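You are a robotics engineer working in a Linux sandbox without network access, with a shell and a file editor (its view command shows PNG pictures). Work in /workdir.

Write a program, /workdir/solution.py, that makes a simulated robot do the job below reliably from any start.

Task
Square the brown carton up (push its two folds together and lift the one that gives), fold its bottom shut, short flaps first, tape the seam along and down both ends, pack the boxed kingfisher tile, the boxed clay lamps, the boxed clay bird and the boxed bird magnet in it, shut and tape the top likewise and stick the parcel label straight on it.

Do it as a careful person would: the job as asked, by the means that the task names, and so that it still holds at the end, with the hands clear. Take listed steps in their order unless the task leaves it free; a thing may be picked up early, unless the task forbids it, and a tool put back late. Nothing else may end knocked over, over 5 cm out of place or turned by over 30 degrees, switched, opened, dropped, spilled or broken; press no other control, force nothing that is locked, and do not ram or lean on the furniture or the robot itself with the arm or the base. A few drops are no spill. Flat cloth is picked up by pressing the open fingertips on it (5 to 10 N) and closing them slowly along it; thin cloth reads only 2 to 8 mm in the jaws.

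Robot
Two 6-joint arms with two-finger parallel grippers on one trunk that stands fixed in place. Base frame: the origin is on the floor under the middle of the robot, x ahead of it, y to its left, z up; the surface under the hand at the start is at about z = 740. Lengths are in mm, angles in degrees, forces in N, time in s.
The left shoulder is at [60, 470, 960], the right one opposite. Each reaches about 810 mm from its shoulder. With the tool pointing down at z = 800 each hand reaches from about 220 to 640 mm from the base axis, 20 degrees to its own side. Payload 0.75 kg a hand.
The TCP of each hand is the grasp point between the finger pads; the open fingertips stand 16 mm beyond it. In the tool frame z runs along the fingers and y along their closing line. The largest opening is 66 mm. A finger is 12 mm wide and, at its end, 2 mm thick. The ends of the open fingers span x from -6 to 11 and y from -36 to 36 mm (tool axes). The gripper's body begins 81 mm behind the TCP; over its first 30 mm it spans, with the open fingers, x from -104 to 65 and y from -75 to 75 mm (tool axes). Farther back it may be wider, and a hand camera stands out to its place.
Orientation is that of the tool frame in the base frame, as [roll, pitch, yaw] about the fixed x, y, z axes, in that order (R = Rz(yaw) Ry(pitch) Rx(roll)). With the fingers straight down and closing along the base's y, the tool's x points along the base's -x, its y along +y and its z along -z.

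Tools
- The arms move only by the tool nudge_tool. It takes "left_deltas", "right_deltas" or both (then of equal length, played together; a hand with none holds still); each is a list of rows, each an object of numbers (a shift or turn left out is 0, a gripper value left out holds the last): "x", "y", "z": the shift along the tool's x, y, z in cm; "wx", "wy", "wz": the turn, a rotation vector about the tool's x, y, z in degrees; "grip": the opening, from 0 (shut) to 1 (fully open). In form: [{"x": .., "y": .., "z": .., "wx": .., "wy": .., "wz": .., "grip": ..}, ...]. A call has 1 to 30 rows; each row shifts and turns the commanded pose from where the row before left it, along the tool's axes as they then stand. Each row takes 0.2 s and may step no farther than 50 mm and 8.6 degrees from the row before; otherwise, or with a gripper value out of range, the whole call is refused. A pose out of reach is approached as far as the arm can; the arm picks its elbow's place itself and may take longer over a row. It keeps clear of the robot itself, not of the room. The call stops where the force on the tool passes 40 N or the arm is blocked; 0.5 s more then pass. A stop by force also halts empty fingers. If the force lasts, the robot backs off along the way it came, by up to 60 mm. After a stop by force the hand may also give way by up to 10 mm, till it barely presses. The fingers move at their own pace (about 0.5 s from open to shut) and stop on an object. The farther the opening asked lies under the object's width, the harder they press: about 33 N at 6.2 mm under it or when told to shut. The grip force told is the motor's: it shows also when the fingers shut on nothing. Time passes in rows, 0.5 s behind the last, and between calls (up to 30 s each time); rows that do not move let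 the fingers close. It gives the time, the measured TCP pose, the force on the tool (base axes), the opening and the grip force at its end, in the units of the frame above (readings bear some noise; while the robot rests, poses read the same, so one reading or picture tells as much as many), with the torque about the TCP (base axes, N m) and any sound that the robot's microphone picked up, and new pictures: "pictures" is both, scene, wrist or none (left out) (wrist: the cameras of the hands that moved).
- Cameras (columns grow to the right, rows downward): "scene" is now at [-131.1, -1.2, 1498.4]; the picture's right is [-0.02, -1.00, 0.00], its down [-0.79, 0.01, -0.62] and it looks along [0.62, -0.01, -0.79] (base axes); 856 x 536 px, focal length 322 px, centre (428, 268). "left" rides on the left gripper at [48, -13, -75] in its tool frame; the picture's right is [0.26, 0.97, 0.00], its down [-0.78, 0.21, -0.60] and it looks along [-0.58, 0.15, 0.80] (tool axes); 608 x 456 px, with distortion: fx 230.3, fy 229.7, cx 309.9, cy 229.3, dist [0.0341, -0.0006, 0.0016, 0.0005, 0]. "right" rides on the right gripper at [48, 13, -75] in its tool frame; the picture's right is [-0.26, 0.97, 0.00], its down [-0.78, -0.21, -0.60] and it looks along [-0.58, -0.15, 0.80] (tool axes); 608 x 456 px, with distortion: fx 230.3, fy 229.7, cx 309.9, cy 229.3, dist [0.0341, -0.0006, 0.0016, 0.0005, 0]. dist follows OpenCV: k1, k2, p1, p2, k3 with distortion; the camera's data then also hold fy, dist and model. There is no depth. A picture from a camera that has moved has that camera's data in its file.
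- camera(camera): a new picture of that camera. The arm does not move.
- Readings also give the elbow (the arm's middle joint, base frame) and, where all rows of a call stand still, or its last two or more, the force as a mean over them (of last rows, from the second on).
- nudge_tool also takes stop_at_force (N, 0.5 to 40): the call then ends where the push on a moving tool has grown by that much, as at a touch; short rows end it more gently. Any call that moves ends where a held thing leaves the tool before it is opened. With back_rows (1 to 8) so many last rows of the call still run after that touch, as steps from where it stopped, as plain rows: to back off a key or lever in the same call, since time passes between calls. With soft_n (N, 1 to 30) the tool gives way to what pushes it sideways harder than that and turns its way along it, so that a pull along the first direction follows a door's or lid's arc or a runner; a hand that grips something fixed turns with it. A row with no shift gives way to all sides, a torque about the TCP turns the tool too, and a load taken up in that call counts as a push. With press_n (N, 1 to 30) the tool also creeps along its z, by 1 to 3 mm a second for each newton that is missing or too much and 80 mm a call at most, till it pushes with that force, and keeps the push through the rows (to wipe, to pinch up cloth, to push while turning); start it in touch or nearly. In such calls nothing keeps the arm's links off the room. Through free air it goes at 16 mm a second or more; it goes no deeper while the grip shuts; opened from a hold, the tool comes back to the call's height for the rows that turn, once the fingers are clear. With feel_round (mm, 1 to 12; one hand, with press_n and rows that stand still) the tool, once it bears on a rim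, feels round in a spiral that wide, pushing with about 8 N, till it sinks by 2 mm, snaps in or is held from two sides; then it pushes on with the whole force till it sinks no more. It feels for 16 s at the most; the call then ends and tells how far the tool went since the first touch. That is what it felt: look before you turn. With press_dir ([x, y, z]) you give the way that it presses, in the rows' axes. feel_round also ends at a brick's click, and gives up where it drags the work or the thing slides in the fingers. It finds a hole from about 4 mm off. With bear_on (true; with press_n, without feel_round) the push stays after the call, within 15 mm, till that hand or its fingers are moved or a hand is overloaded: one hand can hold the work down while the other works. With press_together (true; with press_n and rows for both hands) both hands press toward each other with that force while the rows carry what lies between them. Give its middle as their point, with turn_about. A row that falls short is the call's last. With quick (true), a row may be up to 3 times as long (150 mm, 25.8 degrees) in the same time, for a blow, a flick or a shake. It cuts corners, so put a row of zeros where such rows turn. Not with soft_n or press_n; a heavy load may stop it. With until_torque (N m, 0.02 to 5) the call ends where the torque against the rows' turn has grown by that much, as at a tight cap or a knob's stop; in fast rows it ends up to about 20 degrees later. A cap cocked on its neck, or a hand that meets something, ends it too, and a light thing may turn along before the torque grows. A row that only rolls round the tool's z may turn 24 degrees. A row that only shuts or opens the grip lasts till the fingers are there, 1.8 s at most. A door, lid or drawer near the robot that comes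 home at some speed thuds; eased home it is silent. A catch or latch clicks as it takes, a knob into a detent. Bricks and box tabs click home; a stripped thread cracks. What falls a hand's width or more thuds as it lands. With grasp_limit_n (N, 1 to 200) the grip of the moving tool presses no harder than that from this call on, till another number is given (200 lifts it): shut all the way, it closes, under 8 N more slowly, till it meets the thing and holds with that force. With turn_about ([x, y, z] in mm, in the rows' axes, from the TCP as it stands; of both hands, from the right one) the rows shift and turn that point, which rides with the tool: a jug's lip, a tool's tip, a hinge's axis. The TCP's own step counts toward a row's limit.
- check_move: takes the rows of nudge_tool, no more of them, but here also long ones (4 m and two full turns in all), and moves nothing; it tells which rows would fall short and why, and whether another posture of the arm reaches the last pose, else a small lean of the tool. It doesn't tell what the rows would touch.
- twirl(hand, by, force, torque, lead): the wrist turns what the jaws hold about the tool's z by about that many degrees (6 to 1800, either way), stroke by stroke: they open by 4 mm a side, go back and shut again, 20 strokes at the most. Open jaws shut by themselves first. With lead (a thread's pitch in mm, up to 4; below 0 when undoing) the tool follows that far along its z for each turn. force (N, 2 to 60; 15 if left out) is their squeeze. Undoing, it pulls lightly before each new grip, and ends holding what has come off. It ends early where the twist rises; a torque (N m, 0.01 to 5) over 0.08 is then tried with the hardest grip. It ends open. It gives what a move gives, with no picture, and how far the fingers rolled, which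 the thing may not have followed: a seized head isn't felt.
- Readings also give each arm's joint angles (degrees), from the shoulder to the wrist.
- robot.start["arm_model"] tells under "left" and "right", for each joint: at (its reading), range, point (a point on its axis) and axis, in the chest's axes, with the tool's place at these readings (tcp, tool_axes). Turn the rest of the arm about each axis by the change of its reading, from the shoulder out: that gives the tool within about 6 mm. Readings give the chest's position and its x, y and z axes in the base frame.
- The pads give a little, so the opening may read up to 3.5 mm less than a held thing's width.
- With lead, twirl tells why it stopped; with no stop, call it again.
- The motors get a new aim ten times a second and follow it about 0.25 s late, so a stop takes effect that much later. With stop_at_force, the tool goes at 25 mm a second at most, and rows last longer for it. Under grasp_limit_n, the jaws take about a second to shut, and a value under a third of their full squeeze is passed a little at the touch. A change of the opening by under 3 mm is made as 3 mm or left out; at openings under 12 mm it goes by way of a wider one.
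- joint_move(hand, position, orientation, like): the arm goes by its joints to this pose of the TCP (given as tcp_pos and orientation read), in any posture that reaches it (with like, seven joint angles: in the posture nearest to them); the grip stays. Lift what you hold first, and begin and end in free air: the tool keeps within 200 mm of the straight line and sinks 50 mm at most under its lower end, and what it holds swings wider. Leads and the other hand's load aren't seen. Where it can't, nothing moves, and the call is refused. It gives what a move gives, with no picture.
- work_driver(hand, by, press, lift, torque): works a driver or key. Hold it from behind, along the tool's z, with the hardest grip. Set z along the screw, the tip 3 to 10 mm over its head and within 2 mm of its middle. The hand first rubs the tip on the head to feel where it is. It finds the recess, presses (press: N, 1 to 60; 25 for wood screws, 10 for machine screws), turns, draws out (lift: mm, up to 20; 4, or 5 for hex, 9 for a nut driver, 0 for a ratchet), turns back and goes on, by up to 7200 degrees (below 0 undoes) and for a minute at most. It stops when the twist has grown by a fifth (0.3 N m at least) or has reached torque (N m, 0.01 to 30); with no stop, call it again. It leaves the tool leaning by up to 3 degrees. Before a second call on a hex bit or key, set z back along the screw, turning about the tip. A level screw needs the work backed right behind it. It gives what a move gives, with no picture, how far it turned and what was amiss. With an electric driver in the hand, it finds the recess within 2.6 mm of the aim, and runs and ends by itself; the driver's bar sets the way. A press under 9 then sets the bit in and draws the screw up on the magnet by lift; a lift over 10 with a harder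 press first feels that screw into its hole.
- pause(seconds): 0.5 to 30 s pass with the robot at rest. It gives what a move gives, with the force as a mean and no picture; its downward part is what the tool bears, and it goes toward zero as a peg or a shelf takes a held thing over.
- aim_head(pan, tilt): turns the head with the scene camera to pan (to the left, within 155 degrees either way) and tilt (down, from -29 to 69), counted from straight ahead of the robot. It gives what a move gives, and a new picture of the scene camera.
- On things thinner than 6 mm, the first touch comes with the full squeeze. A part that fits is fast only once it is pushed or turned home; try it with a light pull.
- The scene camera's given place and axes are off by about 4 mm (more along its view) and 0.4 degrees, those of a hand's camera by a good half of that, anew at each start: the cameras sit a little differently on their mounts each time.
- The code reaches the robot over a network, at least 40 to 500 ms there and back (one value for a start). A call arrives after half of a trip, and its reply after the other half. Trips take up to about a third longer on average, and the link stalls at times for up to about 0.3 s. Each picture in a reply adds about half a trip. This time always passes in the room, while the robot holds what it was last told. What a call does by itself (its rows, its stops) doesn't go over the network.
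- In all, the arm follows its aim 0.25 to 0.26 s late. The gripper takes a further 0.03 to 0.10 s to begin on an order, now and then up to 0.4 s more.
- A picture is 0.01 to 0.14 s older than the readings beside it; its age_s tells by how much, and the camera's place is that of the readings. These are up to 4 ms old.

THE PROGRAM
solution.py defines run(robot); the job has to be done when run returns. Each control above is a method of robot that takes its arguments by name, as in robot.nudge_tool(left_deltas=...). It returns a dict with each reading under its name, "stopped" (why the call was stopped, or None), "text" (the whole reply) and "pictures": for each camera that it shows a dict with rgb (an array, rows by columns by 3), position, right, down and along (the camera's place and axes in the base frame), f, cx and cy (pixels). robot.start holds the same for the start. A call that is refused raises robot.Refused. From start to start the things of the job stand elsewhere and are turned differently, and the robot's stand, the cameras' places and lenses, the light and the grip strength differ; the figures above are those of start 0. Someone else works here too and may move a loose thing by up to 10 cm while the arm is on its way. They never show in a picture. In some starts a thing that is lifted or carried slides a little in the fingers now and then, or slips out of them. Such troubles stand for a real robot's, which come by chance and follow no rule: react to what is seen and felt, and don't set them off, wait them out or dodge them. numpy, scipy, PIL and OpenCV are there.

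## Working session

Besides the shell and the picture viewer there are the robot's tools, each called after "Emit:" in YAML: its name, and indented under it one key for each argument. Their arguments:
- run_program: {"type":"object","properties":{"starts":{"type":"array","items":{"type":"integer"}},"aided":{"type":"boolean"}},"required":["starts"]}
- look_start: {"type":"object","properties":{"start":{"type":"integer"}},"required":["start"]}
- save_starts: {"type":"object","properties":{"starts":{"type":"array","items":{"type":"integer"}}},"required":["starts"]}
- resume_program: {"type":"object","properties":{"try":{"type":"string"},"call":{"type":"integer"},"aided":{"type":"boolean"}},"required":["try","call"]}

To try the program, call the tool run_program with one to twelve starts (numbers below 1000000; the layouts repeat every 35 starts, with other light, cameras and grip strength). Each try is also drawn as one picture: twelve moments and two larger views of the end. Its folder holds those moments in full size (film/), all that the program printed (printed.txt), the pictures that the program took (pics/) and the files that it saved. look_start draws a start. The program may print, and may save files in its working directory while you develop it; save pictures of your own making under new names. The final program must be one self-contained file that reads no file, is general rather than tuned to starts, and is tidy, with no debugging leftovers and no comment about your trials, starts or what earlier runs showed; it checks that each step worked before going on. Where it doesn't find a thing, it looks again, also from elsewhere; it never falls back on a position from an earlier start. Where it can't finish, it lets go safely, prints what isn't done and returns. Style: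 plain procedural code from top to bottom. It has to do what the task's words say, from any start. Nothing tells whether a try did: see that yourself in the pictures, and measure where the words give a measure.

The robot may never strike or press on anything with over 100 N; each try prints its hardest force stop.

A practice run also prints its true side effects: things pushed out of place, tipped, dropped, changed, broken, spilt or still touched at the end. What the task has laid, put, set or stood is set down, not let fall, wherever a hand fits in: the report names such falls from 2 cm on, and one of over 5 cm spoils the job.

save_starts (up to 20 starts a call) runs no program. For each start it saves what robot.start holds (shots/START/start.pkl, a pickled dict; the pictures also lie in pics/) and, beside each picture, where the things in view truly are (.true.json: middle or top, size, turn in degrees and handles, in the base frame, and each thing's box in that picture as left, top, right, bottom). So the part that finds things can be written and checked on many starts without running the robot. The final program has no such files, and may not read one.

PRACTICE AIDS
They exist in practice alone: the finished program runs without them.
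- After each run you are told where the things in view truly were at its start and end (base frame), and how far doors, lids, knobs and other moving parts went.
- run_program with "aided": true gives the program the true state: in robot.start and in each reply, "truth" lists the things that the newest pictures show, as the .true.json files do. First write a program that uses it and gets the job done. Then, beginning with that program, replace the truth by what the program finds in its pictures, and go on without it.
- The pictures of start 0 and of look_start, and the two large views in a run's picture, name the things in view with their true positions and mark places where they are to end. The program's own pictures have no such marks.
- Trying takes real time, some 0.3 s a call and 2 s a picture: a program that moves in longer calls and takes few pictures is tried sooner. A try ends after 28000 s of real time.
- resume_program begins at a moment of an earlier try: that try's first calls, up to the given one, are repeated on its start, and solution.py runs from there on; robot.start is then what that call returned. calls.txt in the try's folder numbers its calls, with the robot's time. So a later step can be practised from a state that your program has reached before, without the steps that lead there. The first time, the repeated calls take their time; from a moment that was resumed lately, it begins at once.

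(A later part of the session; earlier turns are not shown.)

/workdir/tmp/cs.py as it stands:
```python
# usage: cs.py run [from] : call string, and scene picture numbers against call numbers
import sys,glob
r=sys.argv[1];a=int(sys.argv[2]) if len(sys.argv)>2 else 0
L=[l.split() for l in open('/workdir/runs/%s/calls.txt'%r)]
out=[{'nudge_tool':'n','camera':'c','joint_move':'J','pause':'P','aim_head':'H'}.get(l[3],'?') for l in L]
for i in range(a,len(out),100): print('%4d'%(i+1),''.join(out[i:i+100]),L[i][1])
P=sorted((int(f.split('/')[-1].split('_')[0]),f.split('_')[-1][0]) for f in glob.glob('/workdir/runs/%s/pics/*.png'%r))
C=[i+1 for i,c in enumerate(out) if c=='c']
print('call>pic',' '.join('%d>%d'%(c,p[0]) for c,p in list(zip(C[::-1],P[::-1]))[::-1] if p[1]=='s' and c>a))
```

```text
truly, at the start (base frame, mm): brown carton middle [484.0, 70.0, 742.0], turned -89.0 degrees; boxed kingfisher tile middle [362.0, 219.0, 765.0], turned -173.0 degrees; brown carton inside top [440.0, 69.0, 818.0], turned -89.0 degrees; boxed clay lamps middle [564.0, 258.0, 767.0], turned 125.0 degrees; boxed clay bird middle [375.0, 346.0, 770.0], turned -154.0 degrees; boxed bird magnet middle [518.0, 458.0, 763.0], turned 82.0 degrees; parcel label middle [482.0, -428.0, 827.0], turned -94.0 degrees; brown carton back bottom flap middle [397.0, -81.0, 751.0], turned to 0.0 degrees (shut 90.0, open 0.0); brown carton back wall middle [486.0, -80.0, 751.0], turned to 178.0 degrees (shut 90.0, open 0.0); brown carton front bottom flap middle [395.0, 69.0, 742.0], turned to 0.0 degrees (shut 90.0, open 0.0); order ware board middle [471.0, 348.0, 746.0], turned -90.0 degrees; brown carton left bottom flap middle [399.0, 99.0, 748.0], turned to 0.0 degrees (shut 90.0, open 0.0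); brown carton left wall middle [484.0, 100.0, 748.0], turned to 2.0 degrees (shut 90.0, open 0.0); brown carton back top flap middle [575.0, -79.0, 751.0], turned to 0.0 degrees (shut 90.0, open 0.0); brown carton front top flap middle [573.0, 71.0, 742.0], turned to 0.0 degrees (shut 90.0, open 0.0); blue tape gun middle [485.0, -296.0, 781.0], turned -4.0 degrees
truly, at the end (base frame, mm): brown carton middle [445.0, 14.0, 792.0], turned -91.0 degrees; parcel label middle [333.0, 20.0, 845.0], turned -3.0 degrees; brown carton right top flap middle [367.0, -53.0, 839.0], turned to 89.9 degrees (shut 90.0, open 0.0); brown carton left top flap middle [369.0, 85.0, 839.0], turned to 89.9 degrees (shut 90.0, open 0.0); blue tape gun middle [471.0, -297.0, 781.0], turned -2.0 degrees; brown carton right wall middle [366.0, -91.0, 792.0], turned to 90.4 degrees (shut 90.0, open 0.0); brown carton left wall middle [369.0, 123.0, 792.0], turned to 90.4 degrees (shut 90.0, open 0.0); order ware board middle [471.0, 348.0, 746.0], turned -90.0 degrees; label feeder middle [508.0, -430.0, 789.0], turned -94.0 degrees; packing ware board middle [482.0, -362.0, 746.0], turned -94.0 degrees; brown carton back top flap middle [329.0, 17.0, 843.0], turned to 90.2 degrees (shut 90.0, open 0.0); brown carton front top flap middle [407.0, 15.0, 843.0], turned to 90.2 degrees (shut 90.0, open 0.0); brown carton back wall middle [291.0, 18.0, 792.0], turned to 89.6 degrees (shut 90.0, open 0.0)
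truly, parts that move: brown carton back bottom flap turns from 90 (shut) to 0 (open) degrees: 0 at the start, -1.5 to 90.3 on the way, 90.1 at the end; brown carton back wall turns from 90 (shut) to 0 (open) degrees: 178 at the start, 45 to 178 on the way, 89.6 at the end; brown carton front bottom flap turns from 90 (shut) to 0 (open) degrees: 0 at the start, -1.4 to 90.3 on the way, 90 at the end; brown carton left bottom flap turns from 90 (shut) to 0 (open) degrees: 0 at the start, -0.6 to 139.9 on the way, 89.7 at the end; brown carton left wall turns from 90 (shut) to 0 (open) degrees: 2 at the start, 2 to 135 on the way, 90.4 at the end; brown carton back top flap turns from 90 (shut) to 0 (open) degrees: 0 at the start, -96 to 90.3 on the way, 90.2 at the end; brown carton front top flap turns from 90 (shut) to 0 (open) degrees: 0 at the start, -93.7 to 90.3 on the way, 90.2 at the end; brown carton left top flap turns from 90 (shut) to 0 (open) degrees: 0 at the start, -82.3 to 143.8 on the way, 89.9 at the end

start 1063: the program ran to its end; ended at 1199 s after 675 calls; force stops 0; side effects: none; picture: runs/109_start1063/film.png
truly, at the start (base frame, mm): brown carton middle [487.0, 54.0, 742.0], turned -91.0 degrees; boxed kingfisher tile middle [400.0, 242.0, 765.0], turned -80.0 degrees; brown carton inside top [442.0, 54.0, 818.0], turned -91.0 degrees; boxed clay lamps middle [595.0, 242.0, 767.0], turned 170.0 degrees; boxed clay bird middle [513.0, 324.0, 770.0], turned 121.0 degrees; boxed bird magnet middle [582.0, 410.0, 763.0], turned -92.0 degrees; parcel label middle [477.0, -420.0, 827.0], turned -96.0 degrees; brown carton back bottom flap middle [395.0, -94.0, 751.0], turned to 0.0 degrees (shut 90.0, open 0.0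); brown carton back wall middle [484.0, -96.0, 751.0], turned to 178.0 degrees (shut 90.0, open 0.0); brown carton front bottom flap middle [398.0, 55.0, 742.0], turned to 0.0 degrees (shut 90.0, open 0.0); brown carton left bottom flap middle [403.0, 85.0, 748.0], turned to 0.0 degrees (shut 90.0, open 0.0); order ware board middle [489.0, 352.0, 746.0], turned -86.0 degrees; brown carton left wall middle [488.0, 84.0, 748.0], turned to 2.0 degrees (shut 90.0, open 0.0); brown carton back top flap middle [573.0, -98.0, 751.0], turned to 0.0 degrees (shut 90.0, open 0.0); blue tape gun middle [485.0, -287.0, 781.0], turned -6.0 degrees; brown carton front top flap middle [576.0, 52.0, 742.0], turned to 0.0 degrees (shut 90.0, open 0.0)
truly, at the end (base frame, mm): brown carton middle [449.0, 15.0, 792.0], turned -90.0 degrees; parcel label middle [337.0, 13.0, 845.0], turned 1.0 degrees; brown carton right top flap middle [372.0, -53.0, 839.0], turned to 89.9 degrees (shut 90.0, open 0.0); brown carton left top flap middle [372.0, 84.0, 839.0], turned to 89.9 degrees (shut 90.0, open 0.0); brown carton right wall middle [372.0, -91.0, 792.0], turned to 89.9 degrees (shut 90.0, open 0.0); brown carton left wall middle [372.0, 122.0, 792.0], turned to 89.9 degrees (shut 90.0, open 0.0); blue tape gun middle [482.0, -287.0, 781.0], turned -7.0 degrees; order ware board middle [489.0, 352.0, 746.0], turned -86.0 degrees; label feeder middle [504.0, -422.0, 789.0], turned -96.0 degrees; packing ware board middle [480.0, -354.0, 746.0], turned -96.0 degrees; brown carton back top flap middle [333.0, 16.0, 843.0], turned to 90.2 degrees (shut 90.0, open 0.0); brown carton front top flap middle [411.0, 16.0, 843.0], turned to 90.2 degrees (shut 90.0, open 0.0); brown carton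 back wall middle [295.0, 16.0, 792.0], turned to 90.1 degrees (shut 90.0, open 0.0)
truly, parts that move: brown carton back bottom flap turns from 90 (shut) to 0 (open) degrees: 0 at the start, -1.8 to 90.3 on the way, 90.1 at the end; brown carton back wall turns from 90 (shut) to 0 (open) degrees: 178 at the start, 45 to 178 on the way, 90.1 at the end; brown carton front bottom flap turns from 90 (shut) to 0 (open) degrees: 0 at the start, -2.3 to 90.3 on the way, 90 at the end; brown carton left bottom flap turns from 90 (shut) to 0 (open) degrees: 0 at the start, -0.7 to 144.2 on the way, 89.7 at the end; brown carton left wall turns from 90 (shut) to 0 (open) degrees: 2 at the start, 2 to 135 on the way, 89.9 at the end; brown carton back top flap turns from 90 (shut) to 0 (open) degrees: 0 at the start, -100 to 90.3 on the way, 90.2 at the end; brown carton front top flap turns from 90 (shut) to 0 (open) degrees: 0 at the start, -95 to 90.3 on the way, 90.2 at the end; brown carton right bottom flap turns from 90 (shut) to 0 (open) degrees: -0 at the start, -0.1 to 141.9 on the way, 89.7 at the end

start 1064: the program ran to its end; ended at 1223 s after 682 calls; force stops 0; side effects: none; picture: runs/109_start1064/film.png
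truly, at the start (base frame, mm): brown carton middle [476.0, 155.0, 742.0], turned -85.0 degrees; boxed kingfisher tile middle [376.0, 423.0, 765.0], turned 67.0 degrees; brown carton inside top [432.0, 151.0, 818.0], turned -85.0 degrees; boxed clay lamps middle [547.0, 339.0, 767.0], turned -56.0 degrees; boxed clay bird middle [521.0, 554.0, 770.0], turned -97.0 degrees; boxed bird magnet middle [540.0, 466.0, 763.0], turned 83.0 degrees; parcel label middle [490.0, -317.0, 827.0], turned -89.0 degrees; brown carton back bottom flap middle [401.0, -3.0, 751.0], turned to 0.0 degrees (shut 90.0, open 0.0); brown carton back wall middle [490.0, 5.0, 751.0], turned to 178.0 degrees (shut 90.0, open 0.0); brown carton front bottom flap middle [388.0, 147.0, 742.0], turned to 0.0 degrees (shut 90.0, open 0.0); blue tape gun middle [481.0, -185.0, 781.0], turned 1.0 degrees; brown carton left bottom flap middle [389.0, 177.0, 748.0], turned to 0.0 degrees (shut 90.0, open 0.0); brown carton back top flap middle [578.0, 13.0, 751.0], turned to 0.0 degrees (shut 90.0, open 0.0); order ware board middle [466.0, 435.0, 746.0], turned -93.0 degrees; brown carton left wall middle [474.0, 185.0, 748.0], turned to 2.0 degrees (shut 90.0, open 0.0); packing ware board middle [484.0, -251.0, 746.0], turned -89.0 degrees
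truly, at the end (base frame, mm): brown carton middle [441.0, 17.0, 792.0], turned -92.0 degrees; parcel label middle [335.0, 10.0, 845.0], turned -2.0 degrees; brown carton left top flap middle [368.0, 86.0, 839.0], turned to 90.0 degrees (shut 90.0, open 0.0); brown carton right top flap middle [361.0, -52.0, 839.0], turned to 90.0 degrees (shut 90.0, open 0.0); label feeder middle [510.0, -318.0, 789.0], turned -89.0 degrees; brown carton left wall middle [368.0, 124.0, 792.0], turned to 88.2 degrees (shut 90.0, open 0.0); brown carton right wall middle [361.0, -90.0, 792.0], turned to 88.2 degrees (shut 90.0, open 0.0); blue tape gun middle [482.0, -180.0, 781.0], turned 2.0 degrees; packing ware board middle [479.0, -252.0, 746.0], turned -89.0 degrees; brown carton back top flap middle [326.0, 16.0, 843.0], turned to 90.2 degrees (shut 90.0, open 0.0); order ware board middle [466.0, 435.0, 746.0], turned -93.0 degrees; brown carton front top flap middle [403.0, 18.0, 843.0], turned to 90.3 degrees (shut 90.0, open 0.0); brown carton back wall middle [288.0, 17.0, 792.0], turned to 91.8 degrees (shut 90.0, open 0.0)
truly, parts that move: brown carton back bottom flap turns from 90 (shut) to 0 (open) degrees: 0 at the start, -1.9 to 90.3 on the way, 90.1 at the end; brown carton back wall turns from 90 (shut) to 0 (open) degrees: 178 at the start, 45 to 178 on the way, 91.8 at the end; brown carton front bottom flap turns from 90 (shut) to 0 (open) degrees: 0 at the start, 0 to 90.3 on the way, 90.1 at the end; brown carton left bottom flap turns from 90 (shut) to 0 (open) degrees: 0 at the start, -2.1 to 147.5 on the way, 89.7 at the end; brown carton back top flap turns from 90 (shut) to 0 (open) degrees: 0 at the start, -101.2 to 90.3 on the way, 90.2 at the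 end; brown carton left wall turns from 90 (shut) to 0 (open) degrees: 2 at the start, 2 to 135 on the way, 88.2 at the end; brown carton left top flap turns from 90 (shut) to 0 (open) degrees: 0 at the start, -78.2 to 144.6 on the way, 90 at the end; brown carton front top flap turns from 90 (shut) to 0 (open) degrees: 0 at the start, -100.1 to 90.3 on the way, 90.3 at the end

start 1066: the program ran to its end; ended at 1220 s after 692 calls; force stops 0; side effects: none; picture: runs/109_start1066/film.png
truly, at the start (base frame, mm): brown carton middle [472.0, 39.0, 742.0], turned -94.0 degrees; boxed kingfisher tile middle [438.0, 429.0, 765.0], turned 10.0 degrees; brown carton inside top [427.0, 42.0, 818.0], turned -94.0 degrees; boxed clay lamps middle [559.0, 211.0, 767.0], turned 2.0 degrees; boxed clay bird middle [372.0, 312.0, 770.0], turned 90.0 degrees; boxed bird magnet middle [562.0, 344.0, 763.0], turned -29.0 degrees; parcel label middle [490.0, -424.0, 827.0], turned -93.0 degrees; brown carton back bottom flap middle [372.0, -104.0, 751.0], turned to 0.0 degrees (shut 90.0, open 0.0); brown carton front bottom flap middle [383.0, 45.0, 742.0], turned to 0.0 degrees (shut 90.0, open 0.0); brown carton left bottom flap middle [389.0, 75.0, 748.0], turned to 0.0 degrees (shut 90.0, open 0.0); brown carton back wall middle [461.0, -111.0, 751.0], turned to 178.0 degrees (shut 90.0, open 0.0); order ware board middle [488.0, 329.0, 746.0], turned -92.0 degrees; brown carton left wall middle [474.0, 69.0, 748.0], turned to 2.0 degrees (shut 90.0, open 0.0); brown carton back top flap middle [549.0, -117.0, 751.0], turned to 0.0 degrees (shut 90.0, open 0.0); blue tape gun middle [489.0, -291.0, 781.0], turned -3.0 degrees; brown carton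 front top flap middle [560.0, 32.0, 742.0], turned to 0.0 degrees (shut 90.0, open 0.0)
truly, at the end (base frame, mm): brown carton middle [441.0, 18.0, 792.0], turned -91.0 degrees; parcel label middle [331.0, 9.0, 845.0], turned 1.0 degrees; brown carton right top flap middle [362.0, -51.0, 839.0], turned to 90.0 degrees (shut 90.0, open 0.0); brown carton left top flap middle [365.0, 86.0, 839.0], turned to 90.0 degrees (shut 90.0, open 0.0); blue tape gun middle [487.0, -292.0, 781.0], turned -2.0 degrees; brown carton right wall middle [362.0, -89.0, 792.0], turned to 88.8 degrees (shut 90.0, open 0.0); brown carton left wall middle [365.0, 124.0, 792.0], turned to 88.8 degrees (shut 90.0, open 0.0); order ware board middle [488.0, 329.0, 746.0], turned -92.0 degrees; label feeder middle [515.0, -425.0, 789.0], turned -93.0 degrees; packing ware board middle [487.0, -357.0, 746.0], turned -93.0 degrees; brown carton back top flap middle [325.0, 16.0, 843.0], turned to 90.2 degrees (shut 90.0, open 0.0); brown carton front top flap middle [402.0, 18.0, 843.0], turned to 90.3 degrees (shut 90.0, open 0.0); brown carton back wall middle [287.0, 17.0, 792.0], turned to 91.2 degrees (shut 90.0, open 0.0)
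truly, parts that move: brown carton back bottom flap turns from 90 (shut) to 0 (open) degrees: 0 at the start, 0 to 90.3 on the way, 90.1 at the end; brown carton front bottom flap turns from 90 (shut) to 0 (open) degrees: 0 at the start, 0 to 90.3 on the way, 90 at the end; brown carton left bottom flap turns from 90 (shut) to 0 (open) degrees: 0 at the start, -1 to 145.2 on the way, 89.7 at the end; brown carton back wall turns from 90 (shut) to 0 (open) degrees: 178 at the start, 45 to 178 on the way, 91.2 at the end; brown carton left wall turns from 90 (shut) to 0 (open) degrees: 2 at the start, 2 to 135 on the way, 88.8 at the end; brown carton back top flap turns from 90 (shut) to 0 (open) degrees: 0 at the start, -100.8 to 90.3 on the way, 90.2 at the end; brown carton front top flap turns from 90 (shut) to 0 (open) degrees: 0 at the start, -98 to 90.3 on the way, 90.3 at the end; brown carton right bottom flap turns from 90 (shut) to 0 (open) degrees: -0 at the start, -2.6 to 145.2 on the way, 89.7 at the end

start 1067: the program ran to its end; ended at 1126 s after 701 calls; force stops 0; side effects: none; picture: runs/109_start1067/film.png
truly, at the start (base frame, mm): brown carton middle [426.0, 57.0, 742.0], turned -91.0 degrees; boxed kingfisher tile middle [428.0, 245.0, 765.0], turned -53.0 degrees; brown carton inside top [381.0, 58.0, 818.0], turned -91.0 degrees; boxed clay lamps middle [544.0, 327.0, 767.0], turned -86.0 degrees; boxed clay bird middle [350.0, 355.0, 770.0], turned 32.0 degrees; boxed bird magnet middle [504.0, 445.0, 763.0], turned 142.0 degrees; parcel label middle [425.0, -424.0, 827.0], turned -89.0 degrees; brown carton back bottom flap middle [334.0, -90.0, 751.0], turned to 0.0 degrees (shut 90.0, open 0.0);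 brown carton back wall middle [422.0, -93.0, 751.0], turned to 178.0 degrees (shut 90.0, open 0.0); brown carton front bottom flap middle [337.0, 59.0, 742.0], turned to 0.0 degrees (shut 90.0, open 0.0); brown carton left bottom flap middle [342.0, 89.0, 748.0], turned to 0.0 degrees (shut 90.0, open 0.0); brown carton back top flap middle [511.0, -95.0, 751.0], turned to 0.0 degrees (shut 90.0, open 0.0); brown carton left wall middle [427.0, 87.0, 748.0], turned to 2.0 degrees (shut 90.0, open 0.0); brown carton front top flap middle [515.0, 55.0, 742.0], turned to 0.0 degrees (shut 90.0, open 0.0); blue tape gun middle [416.0, -292.0, 781.0], turned 1.0 degrees; brown carton left top flap middle [511.0, 86.0, 748.0], turned to 0.0 degrees (shut 90.0, open 0.0)
truly, at the end (base frame, mm): brown carton middle [433.0, 15.0, 792.0], turned -92.0 degrees; parcel label middle [328.0, 16.0, 845.0], turned -2.0 degrees; blue tape gun middle [420.0, -291.0, 781.0], turned 3.0 degrees; brown carton right top flap middle [353.0, -53.0, 839.0], turned to 90.0 degrees (shut 90.0, open 0.0); brown carton left top flap middle [360.0, 84.0, 839.0], turned to 90.0 degrees (shut 90.0, open 0.0); order ware board middle [424.0, 327.0, 746.0], turned -91.0 degrees; label feeder middle [453.0, -423.0, 789.0], turned -89.0 degrees; brown carton right wall middle [353.0, -91.0, 792.0], turned to 88.3 degrees (shut 90.0, open 0.0); brown carton left wall middle [360.0, 123.0, 792.0], turned to 88.3 degrees (shut 90.0, open 0.0); packing ware board middle [420.0, -358.0, 746.0], turned -89.0 degrees; brown carton back top flap middle [318.0, 15.0, 843.0], turned to 90.3 degrees (shut 90.0, open 0.0); brown carton front top flap middle [395.0, 17.0, 843.0], turned to 90.3 degrees (shut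 90.0, open 0.0); brown carton back wall middle [280.0, 16.0, 792.0], turned to 91.7 degrees (shut 90.0, open 0.0)
truly, parts that move: brown carton back bottom flap turns from 90 (shut) to 0 (open) degrees: 0 at the start, -1.9 to 90.3 on the way, 90.1 at the end; brown carton back wall turns from 90 (shut) to 0 (open) degrees: 178 at the start, 45 to 178 on the way, 91.7 at the end; brown carton front bottom flap turns from 90 (shut) to 0 (open) degrees: 0 at the start, 0 to 90.3 on the way, 90 at the end; brown carton left bottom flap turns from 90 (shut) to 0 (open) degrees: 0 at the start, 0 to 148.2 on the way, 89.7 at the end; brown carton back top flap turns from 90 (shut) to 0 (open) degrees: 0 at the start, -100.2 to 90.3 on the way, 90.3 at the end; brown carton left wall turns from 90 (shut) to 0 (open) degrees: 2 at the start, 2 to 135 on the way, 88.3 at the end; brown carton front top flap turns from 90 (shut) to 0 (open) degrees: 0 at the start, -99.1 to 90.3 on the way, 90.3 at the end; brown carton left top flap turns from 90 (shut) to 0 (open) degrees: 0 at the start, -78 to 143.3 on the way, 90 at the end

start 1069: the program ran to its end; ended at 1359 s after 899 calls; force stops 0; side effects: none; picture: runs/109_start1069/film.png
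truly, at the start (base frame, mm): brown carton middle [405.0, 3.0, 742.0], turned -104.0 degrees; boxed kingfisher tile middle [335.0, 334.0, 765.0], turned 48.0 degrees; brown carton inside top [362.0, 14.0, 818.0], turned -104.0 degrees; boxed clay lamps middle [564.0, 193.0, 767.0], turned 32.0 degrees; boxed clay bird middle [414.0, 434.0, 768.0], turned 75.0 degrees; boxed bird magnet middle [508.0, 304.0, 763.0], turned -88.0 degrees; parcel label middle [405.0, -483.0, 827.0], turned -102.0 degrees; brown carton back wall middle [368.0, -142.0, 751.0], turned to 178.0 degrees (shut 90.0, open 0.0); brown carton back bottom flap middle [282.0, -120.0, 751.0], turned to 0.0 degrees (shut 90.0, open 0.0); brown carton back top flap middle [454.0, -164.0, 751.0], turned to 0.0 degrees (shut 90.0, open 0.0); brown carton front bottom flap middle [319.0, 25.0, 742.0], turned to 0.0 degrees (shut 90.0, open 0.0); brown carton left wall middle [413.0, 32.0, 748.0], turned to 2.0 degrees (shut 90.0, open 0.0); brown carton left bottom flap middle [330.0, 54.0, 748.0], turned to 0.0 degrees (shut 90.0, open 0.0); order ware board middle [439.0, 288.0, 746.0], turned -93.0 degrees; brown carton front top flap middle [491.0, -19.0, 742.0], turned to 0.0 degrees (shut 90.0, open 0.0); brown carton left top flap middle [495.0, 11.0, 748.0], turned to 0.0 degrees (shut 90.0, open 0.0)
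truly, at the end (base frame, mm): brown carton middle [283.0, 12.0, 792.0], turned 89.0 degrees; parcel label middle [325.0, 18.0, 845.0], turned -2.0 degrees; brown carton left top flap middle [359.0, -58.0, 839.0], turned to 89.9 degrees (shut 90.0, open 0.0); blue tape gun middle [426.0, -351.0, 781.0], turned -11.0 degrees; brown carton right top flap middle [361.0, 79.0, 839.0], turned to 89.9 degrees (shut 90.0, open 0.0); brown carton left wall middle [358.0, -96.0, 792.0], turned to 90.0 degrees (shut 90.0, open 0.0); brown carton right wall middle [362.0, 117.0, 792.0], turned to 90.0 degrees (shut 90.0, open 0.0); order ware board middle [439.0, 288.0, 746.0], turned -93.0 degrees; packing ware board middle [414.0, -417.0, 746.0], turned -102.0 degrees; label feeder middle [430.0, -489.0, 789.0], turned -102.0 degrees; brown carton front top flap middle [321.0, 11.0, 843.0], turned to 90.2 degrees (shut 90.0, open 0.0); brown carton back top flap middle [399.0, 10.0, 843.0], turned to 90.3 degrees (shut 90.0, open 0.0); brown carton back wall middle [437.0, 9.0, 792.0], turned to 90.0 degrees (shut 90.0, open 0.0)
truly, parts that move: brown carton back wall turns from 90 (shut) to 0 (open) degrees: 178 at the start, 45 to 178 on the way, 90 at the end; brown carton back bottom flap turns from 90 (shut) to 0 (open) degrees: 0 at the start, -6.5 to 90.3 on the way, 90 at the end; brown carton back top flap turns from 90 (shut) to 0 (open) degrees: 0 at the start, -100.6 to 90.3 on the way, 90.3 at the end; brown carton front bottom flap turns from 90 (shut) to 0 (open) degrees: 0 at the start, 0 to 90.3 on the way, 90 at the end; brown carton left wall turns from 90 (shut) to 0 (open) degrees: 2 at the start, 2 to 135 on the way, 90 at the end; brown carton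 left bottom flap turns from 90 (shut) to 0 (open) degrees: 0 at the start, 0 to 145 on the way, 89.8 at the end; brown carton front top flap turns from 90 (shut) to 0 (open) degrees: 0 at the start, -97.2 to 90.3 on the way, 90.2 at the end; brown carton left top flap turns from 90 (shut) to 0 (open) degrees: 0 at the start, -76.4 to 145.8 on the way, 89.9 at the end
```

```bash
cd /workdir; cmp solution.py tmp/solution_109.py && echo same; python tmp/sheet.py tmp/s1.png 109_start1050 109_start1051 109_start1093 109_start1053; python tmp/sheet.py tmp/s2.png 109_start1057 109_start1062 109_start1063 109_start1064;  python tmp/sheet.py tmp/s3.png 109_start1066 109_start1067 109_start1069; python tmp/cs.py 109_start1056 | fold -w 220
```

```text
same
   1 HJJnccnccnccnccnccnccnccncccnncccnnnnncccnncccnnnnncccnncccnnnnnnnnnnnnnnnnnnnnnnncccnnncccnnnnnnccc 1.1
 101 nncccncccncccncccnnnnnncccnncccncccncccncccnnnnnncccnncccncccncccncccnnnnnncccnncccncccncccncccnnn 169.4
call>pic 28>33 31>37 39>46 44>51 52>60 57>66 83>98 89>105 98>116 103>122 107>126 111>130 115>134 124>144 129>150 133>154 137>158 141>162 150>172 155>178 159>182 163>186 167>190 176>200 181>206 185>210 189>214 193>218
```

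View /workdir/tmp/s1.png

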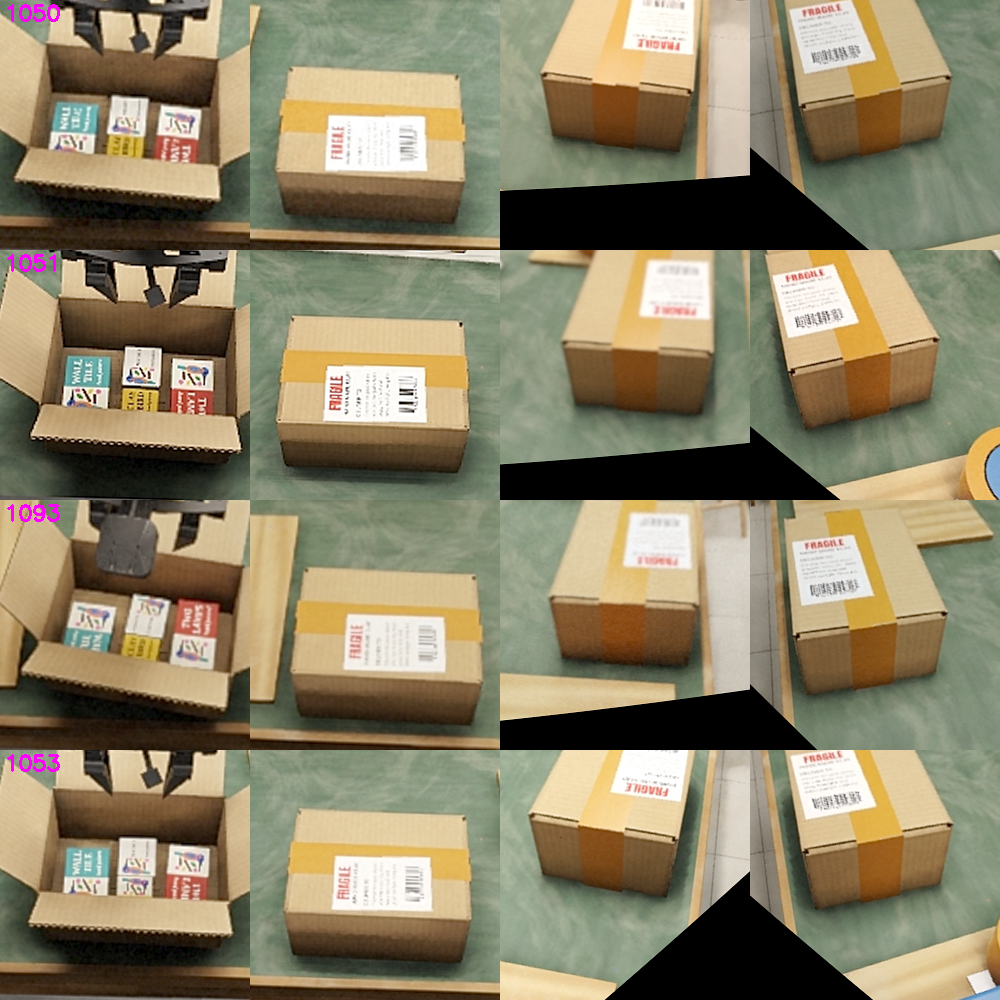

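View /workdir/tmp/s2.png

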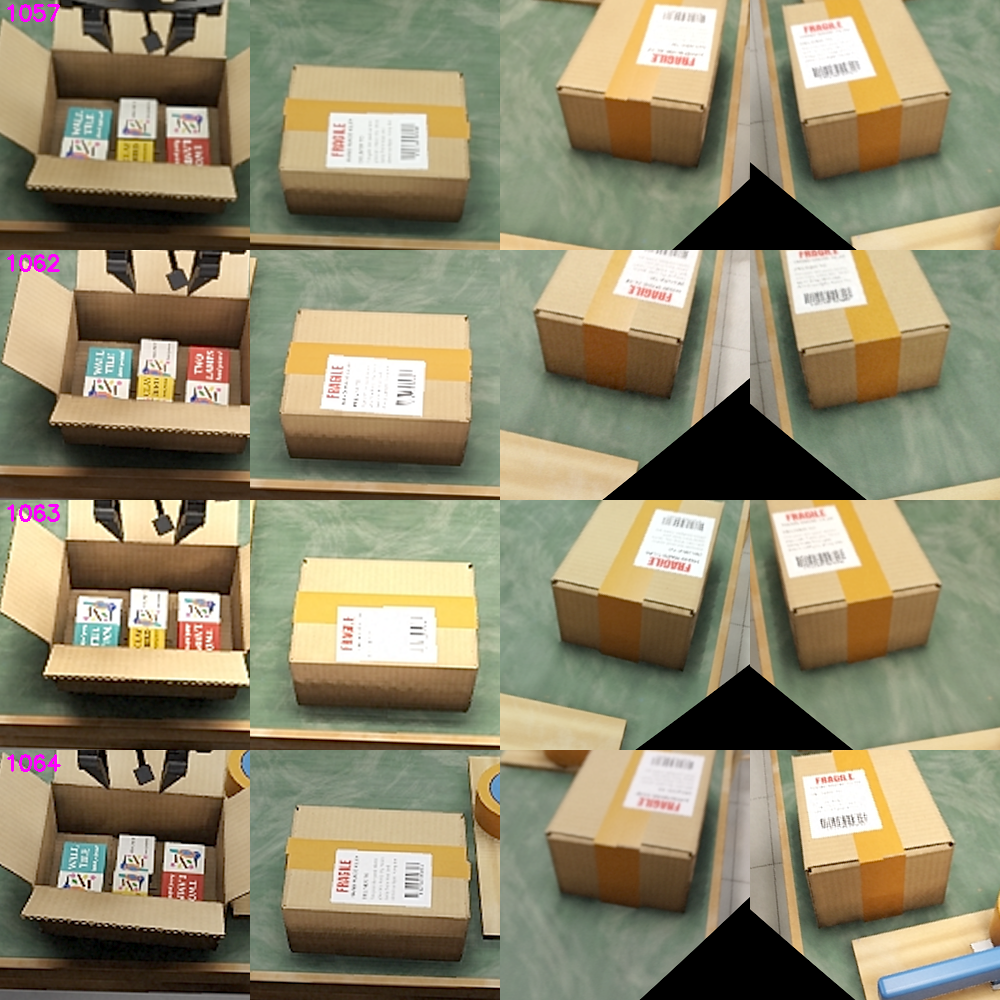

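View /workdir/tmp/s3.png

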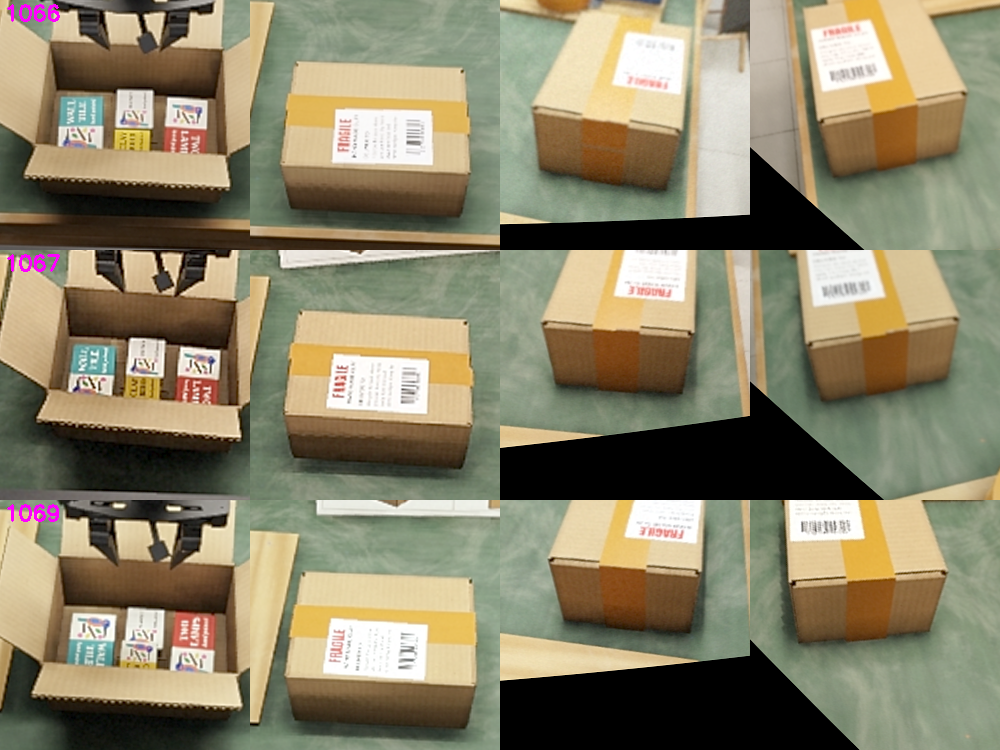

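View /workdir/runs/109_start1056/film.png

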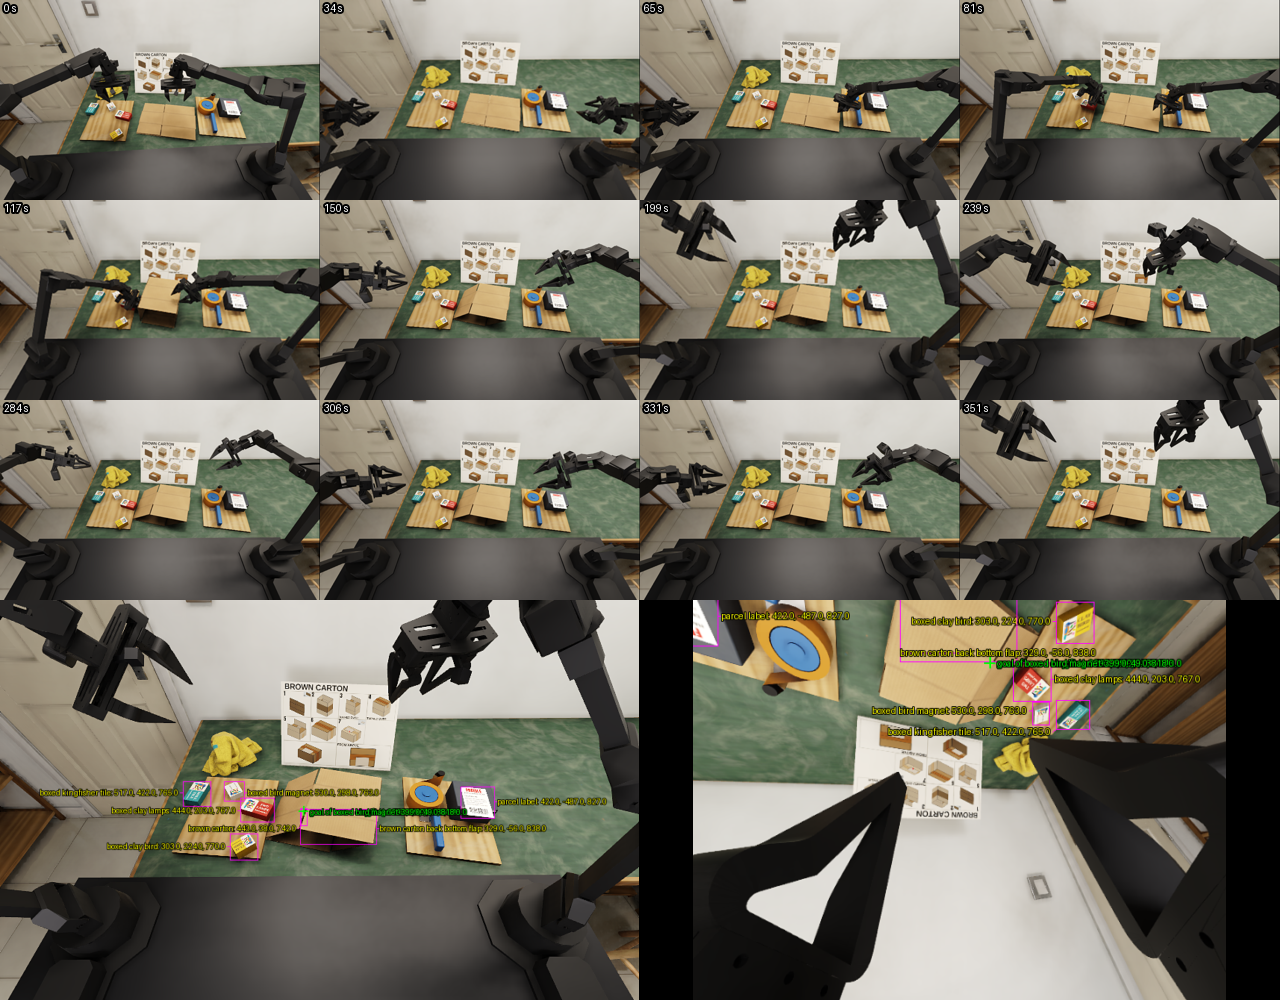

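```bash
cd /workdir && cmp solution.py tmp/solution_109.py && echo same && wc -l solution.py && ls src && ls -d runs/* 2>/dev/null | tail -5; ls | head -50
```

```text
same
2353 solution.py
a_core.py
b_camera.py
c_scene.py
d1_match.py
d2_find.py
e_steps.py
f_run.py
runs/109_start1064
runs/109_start1066
runs/109_start1067
runs/109_start1069
runs/109_start1093
dev
pics
runs
shots
solution.py
src
start0
tmp
```

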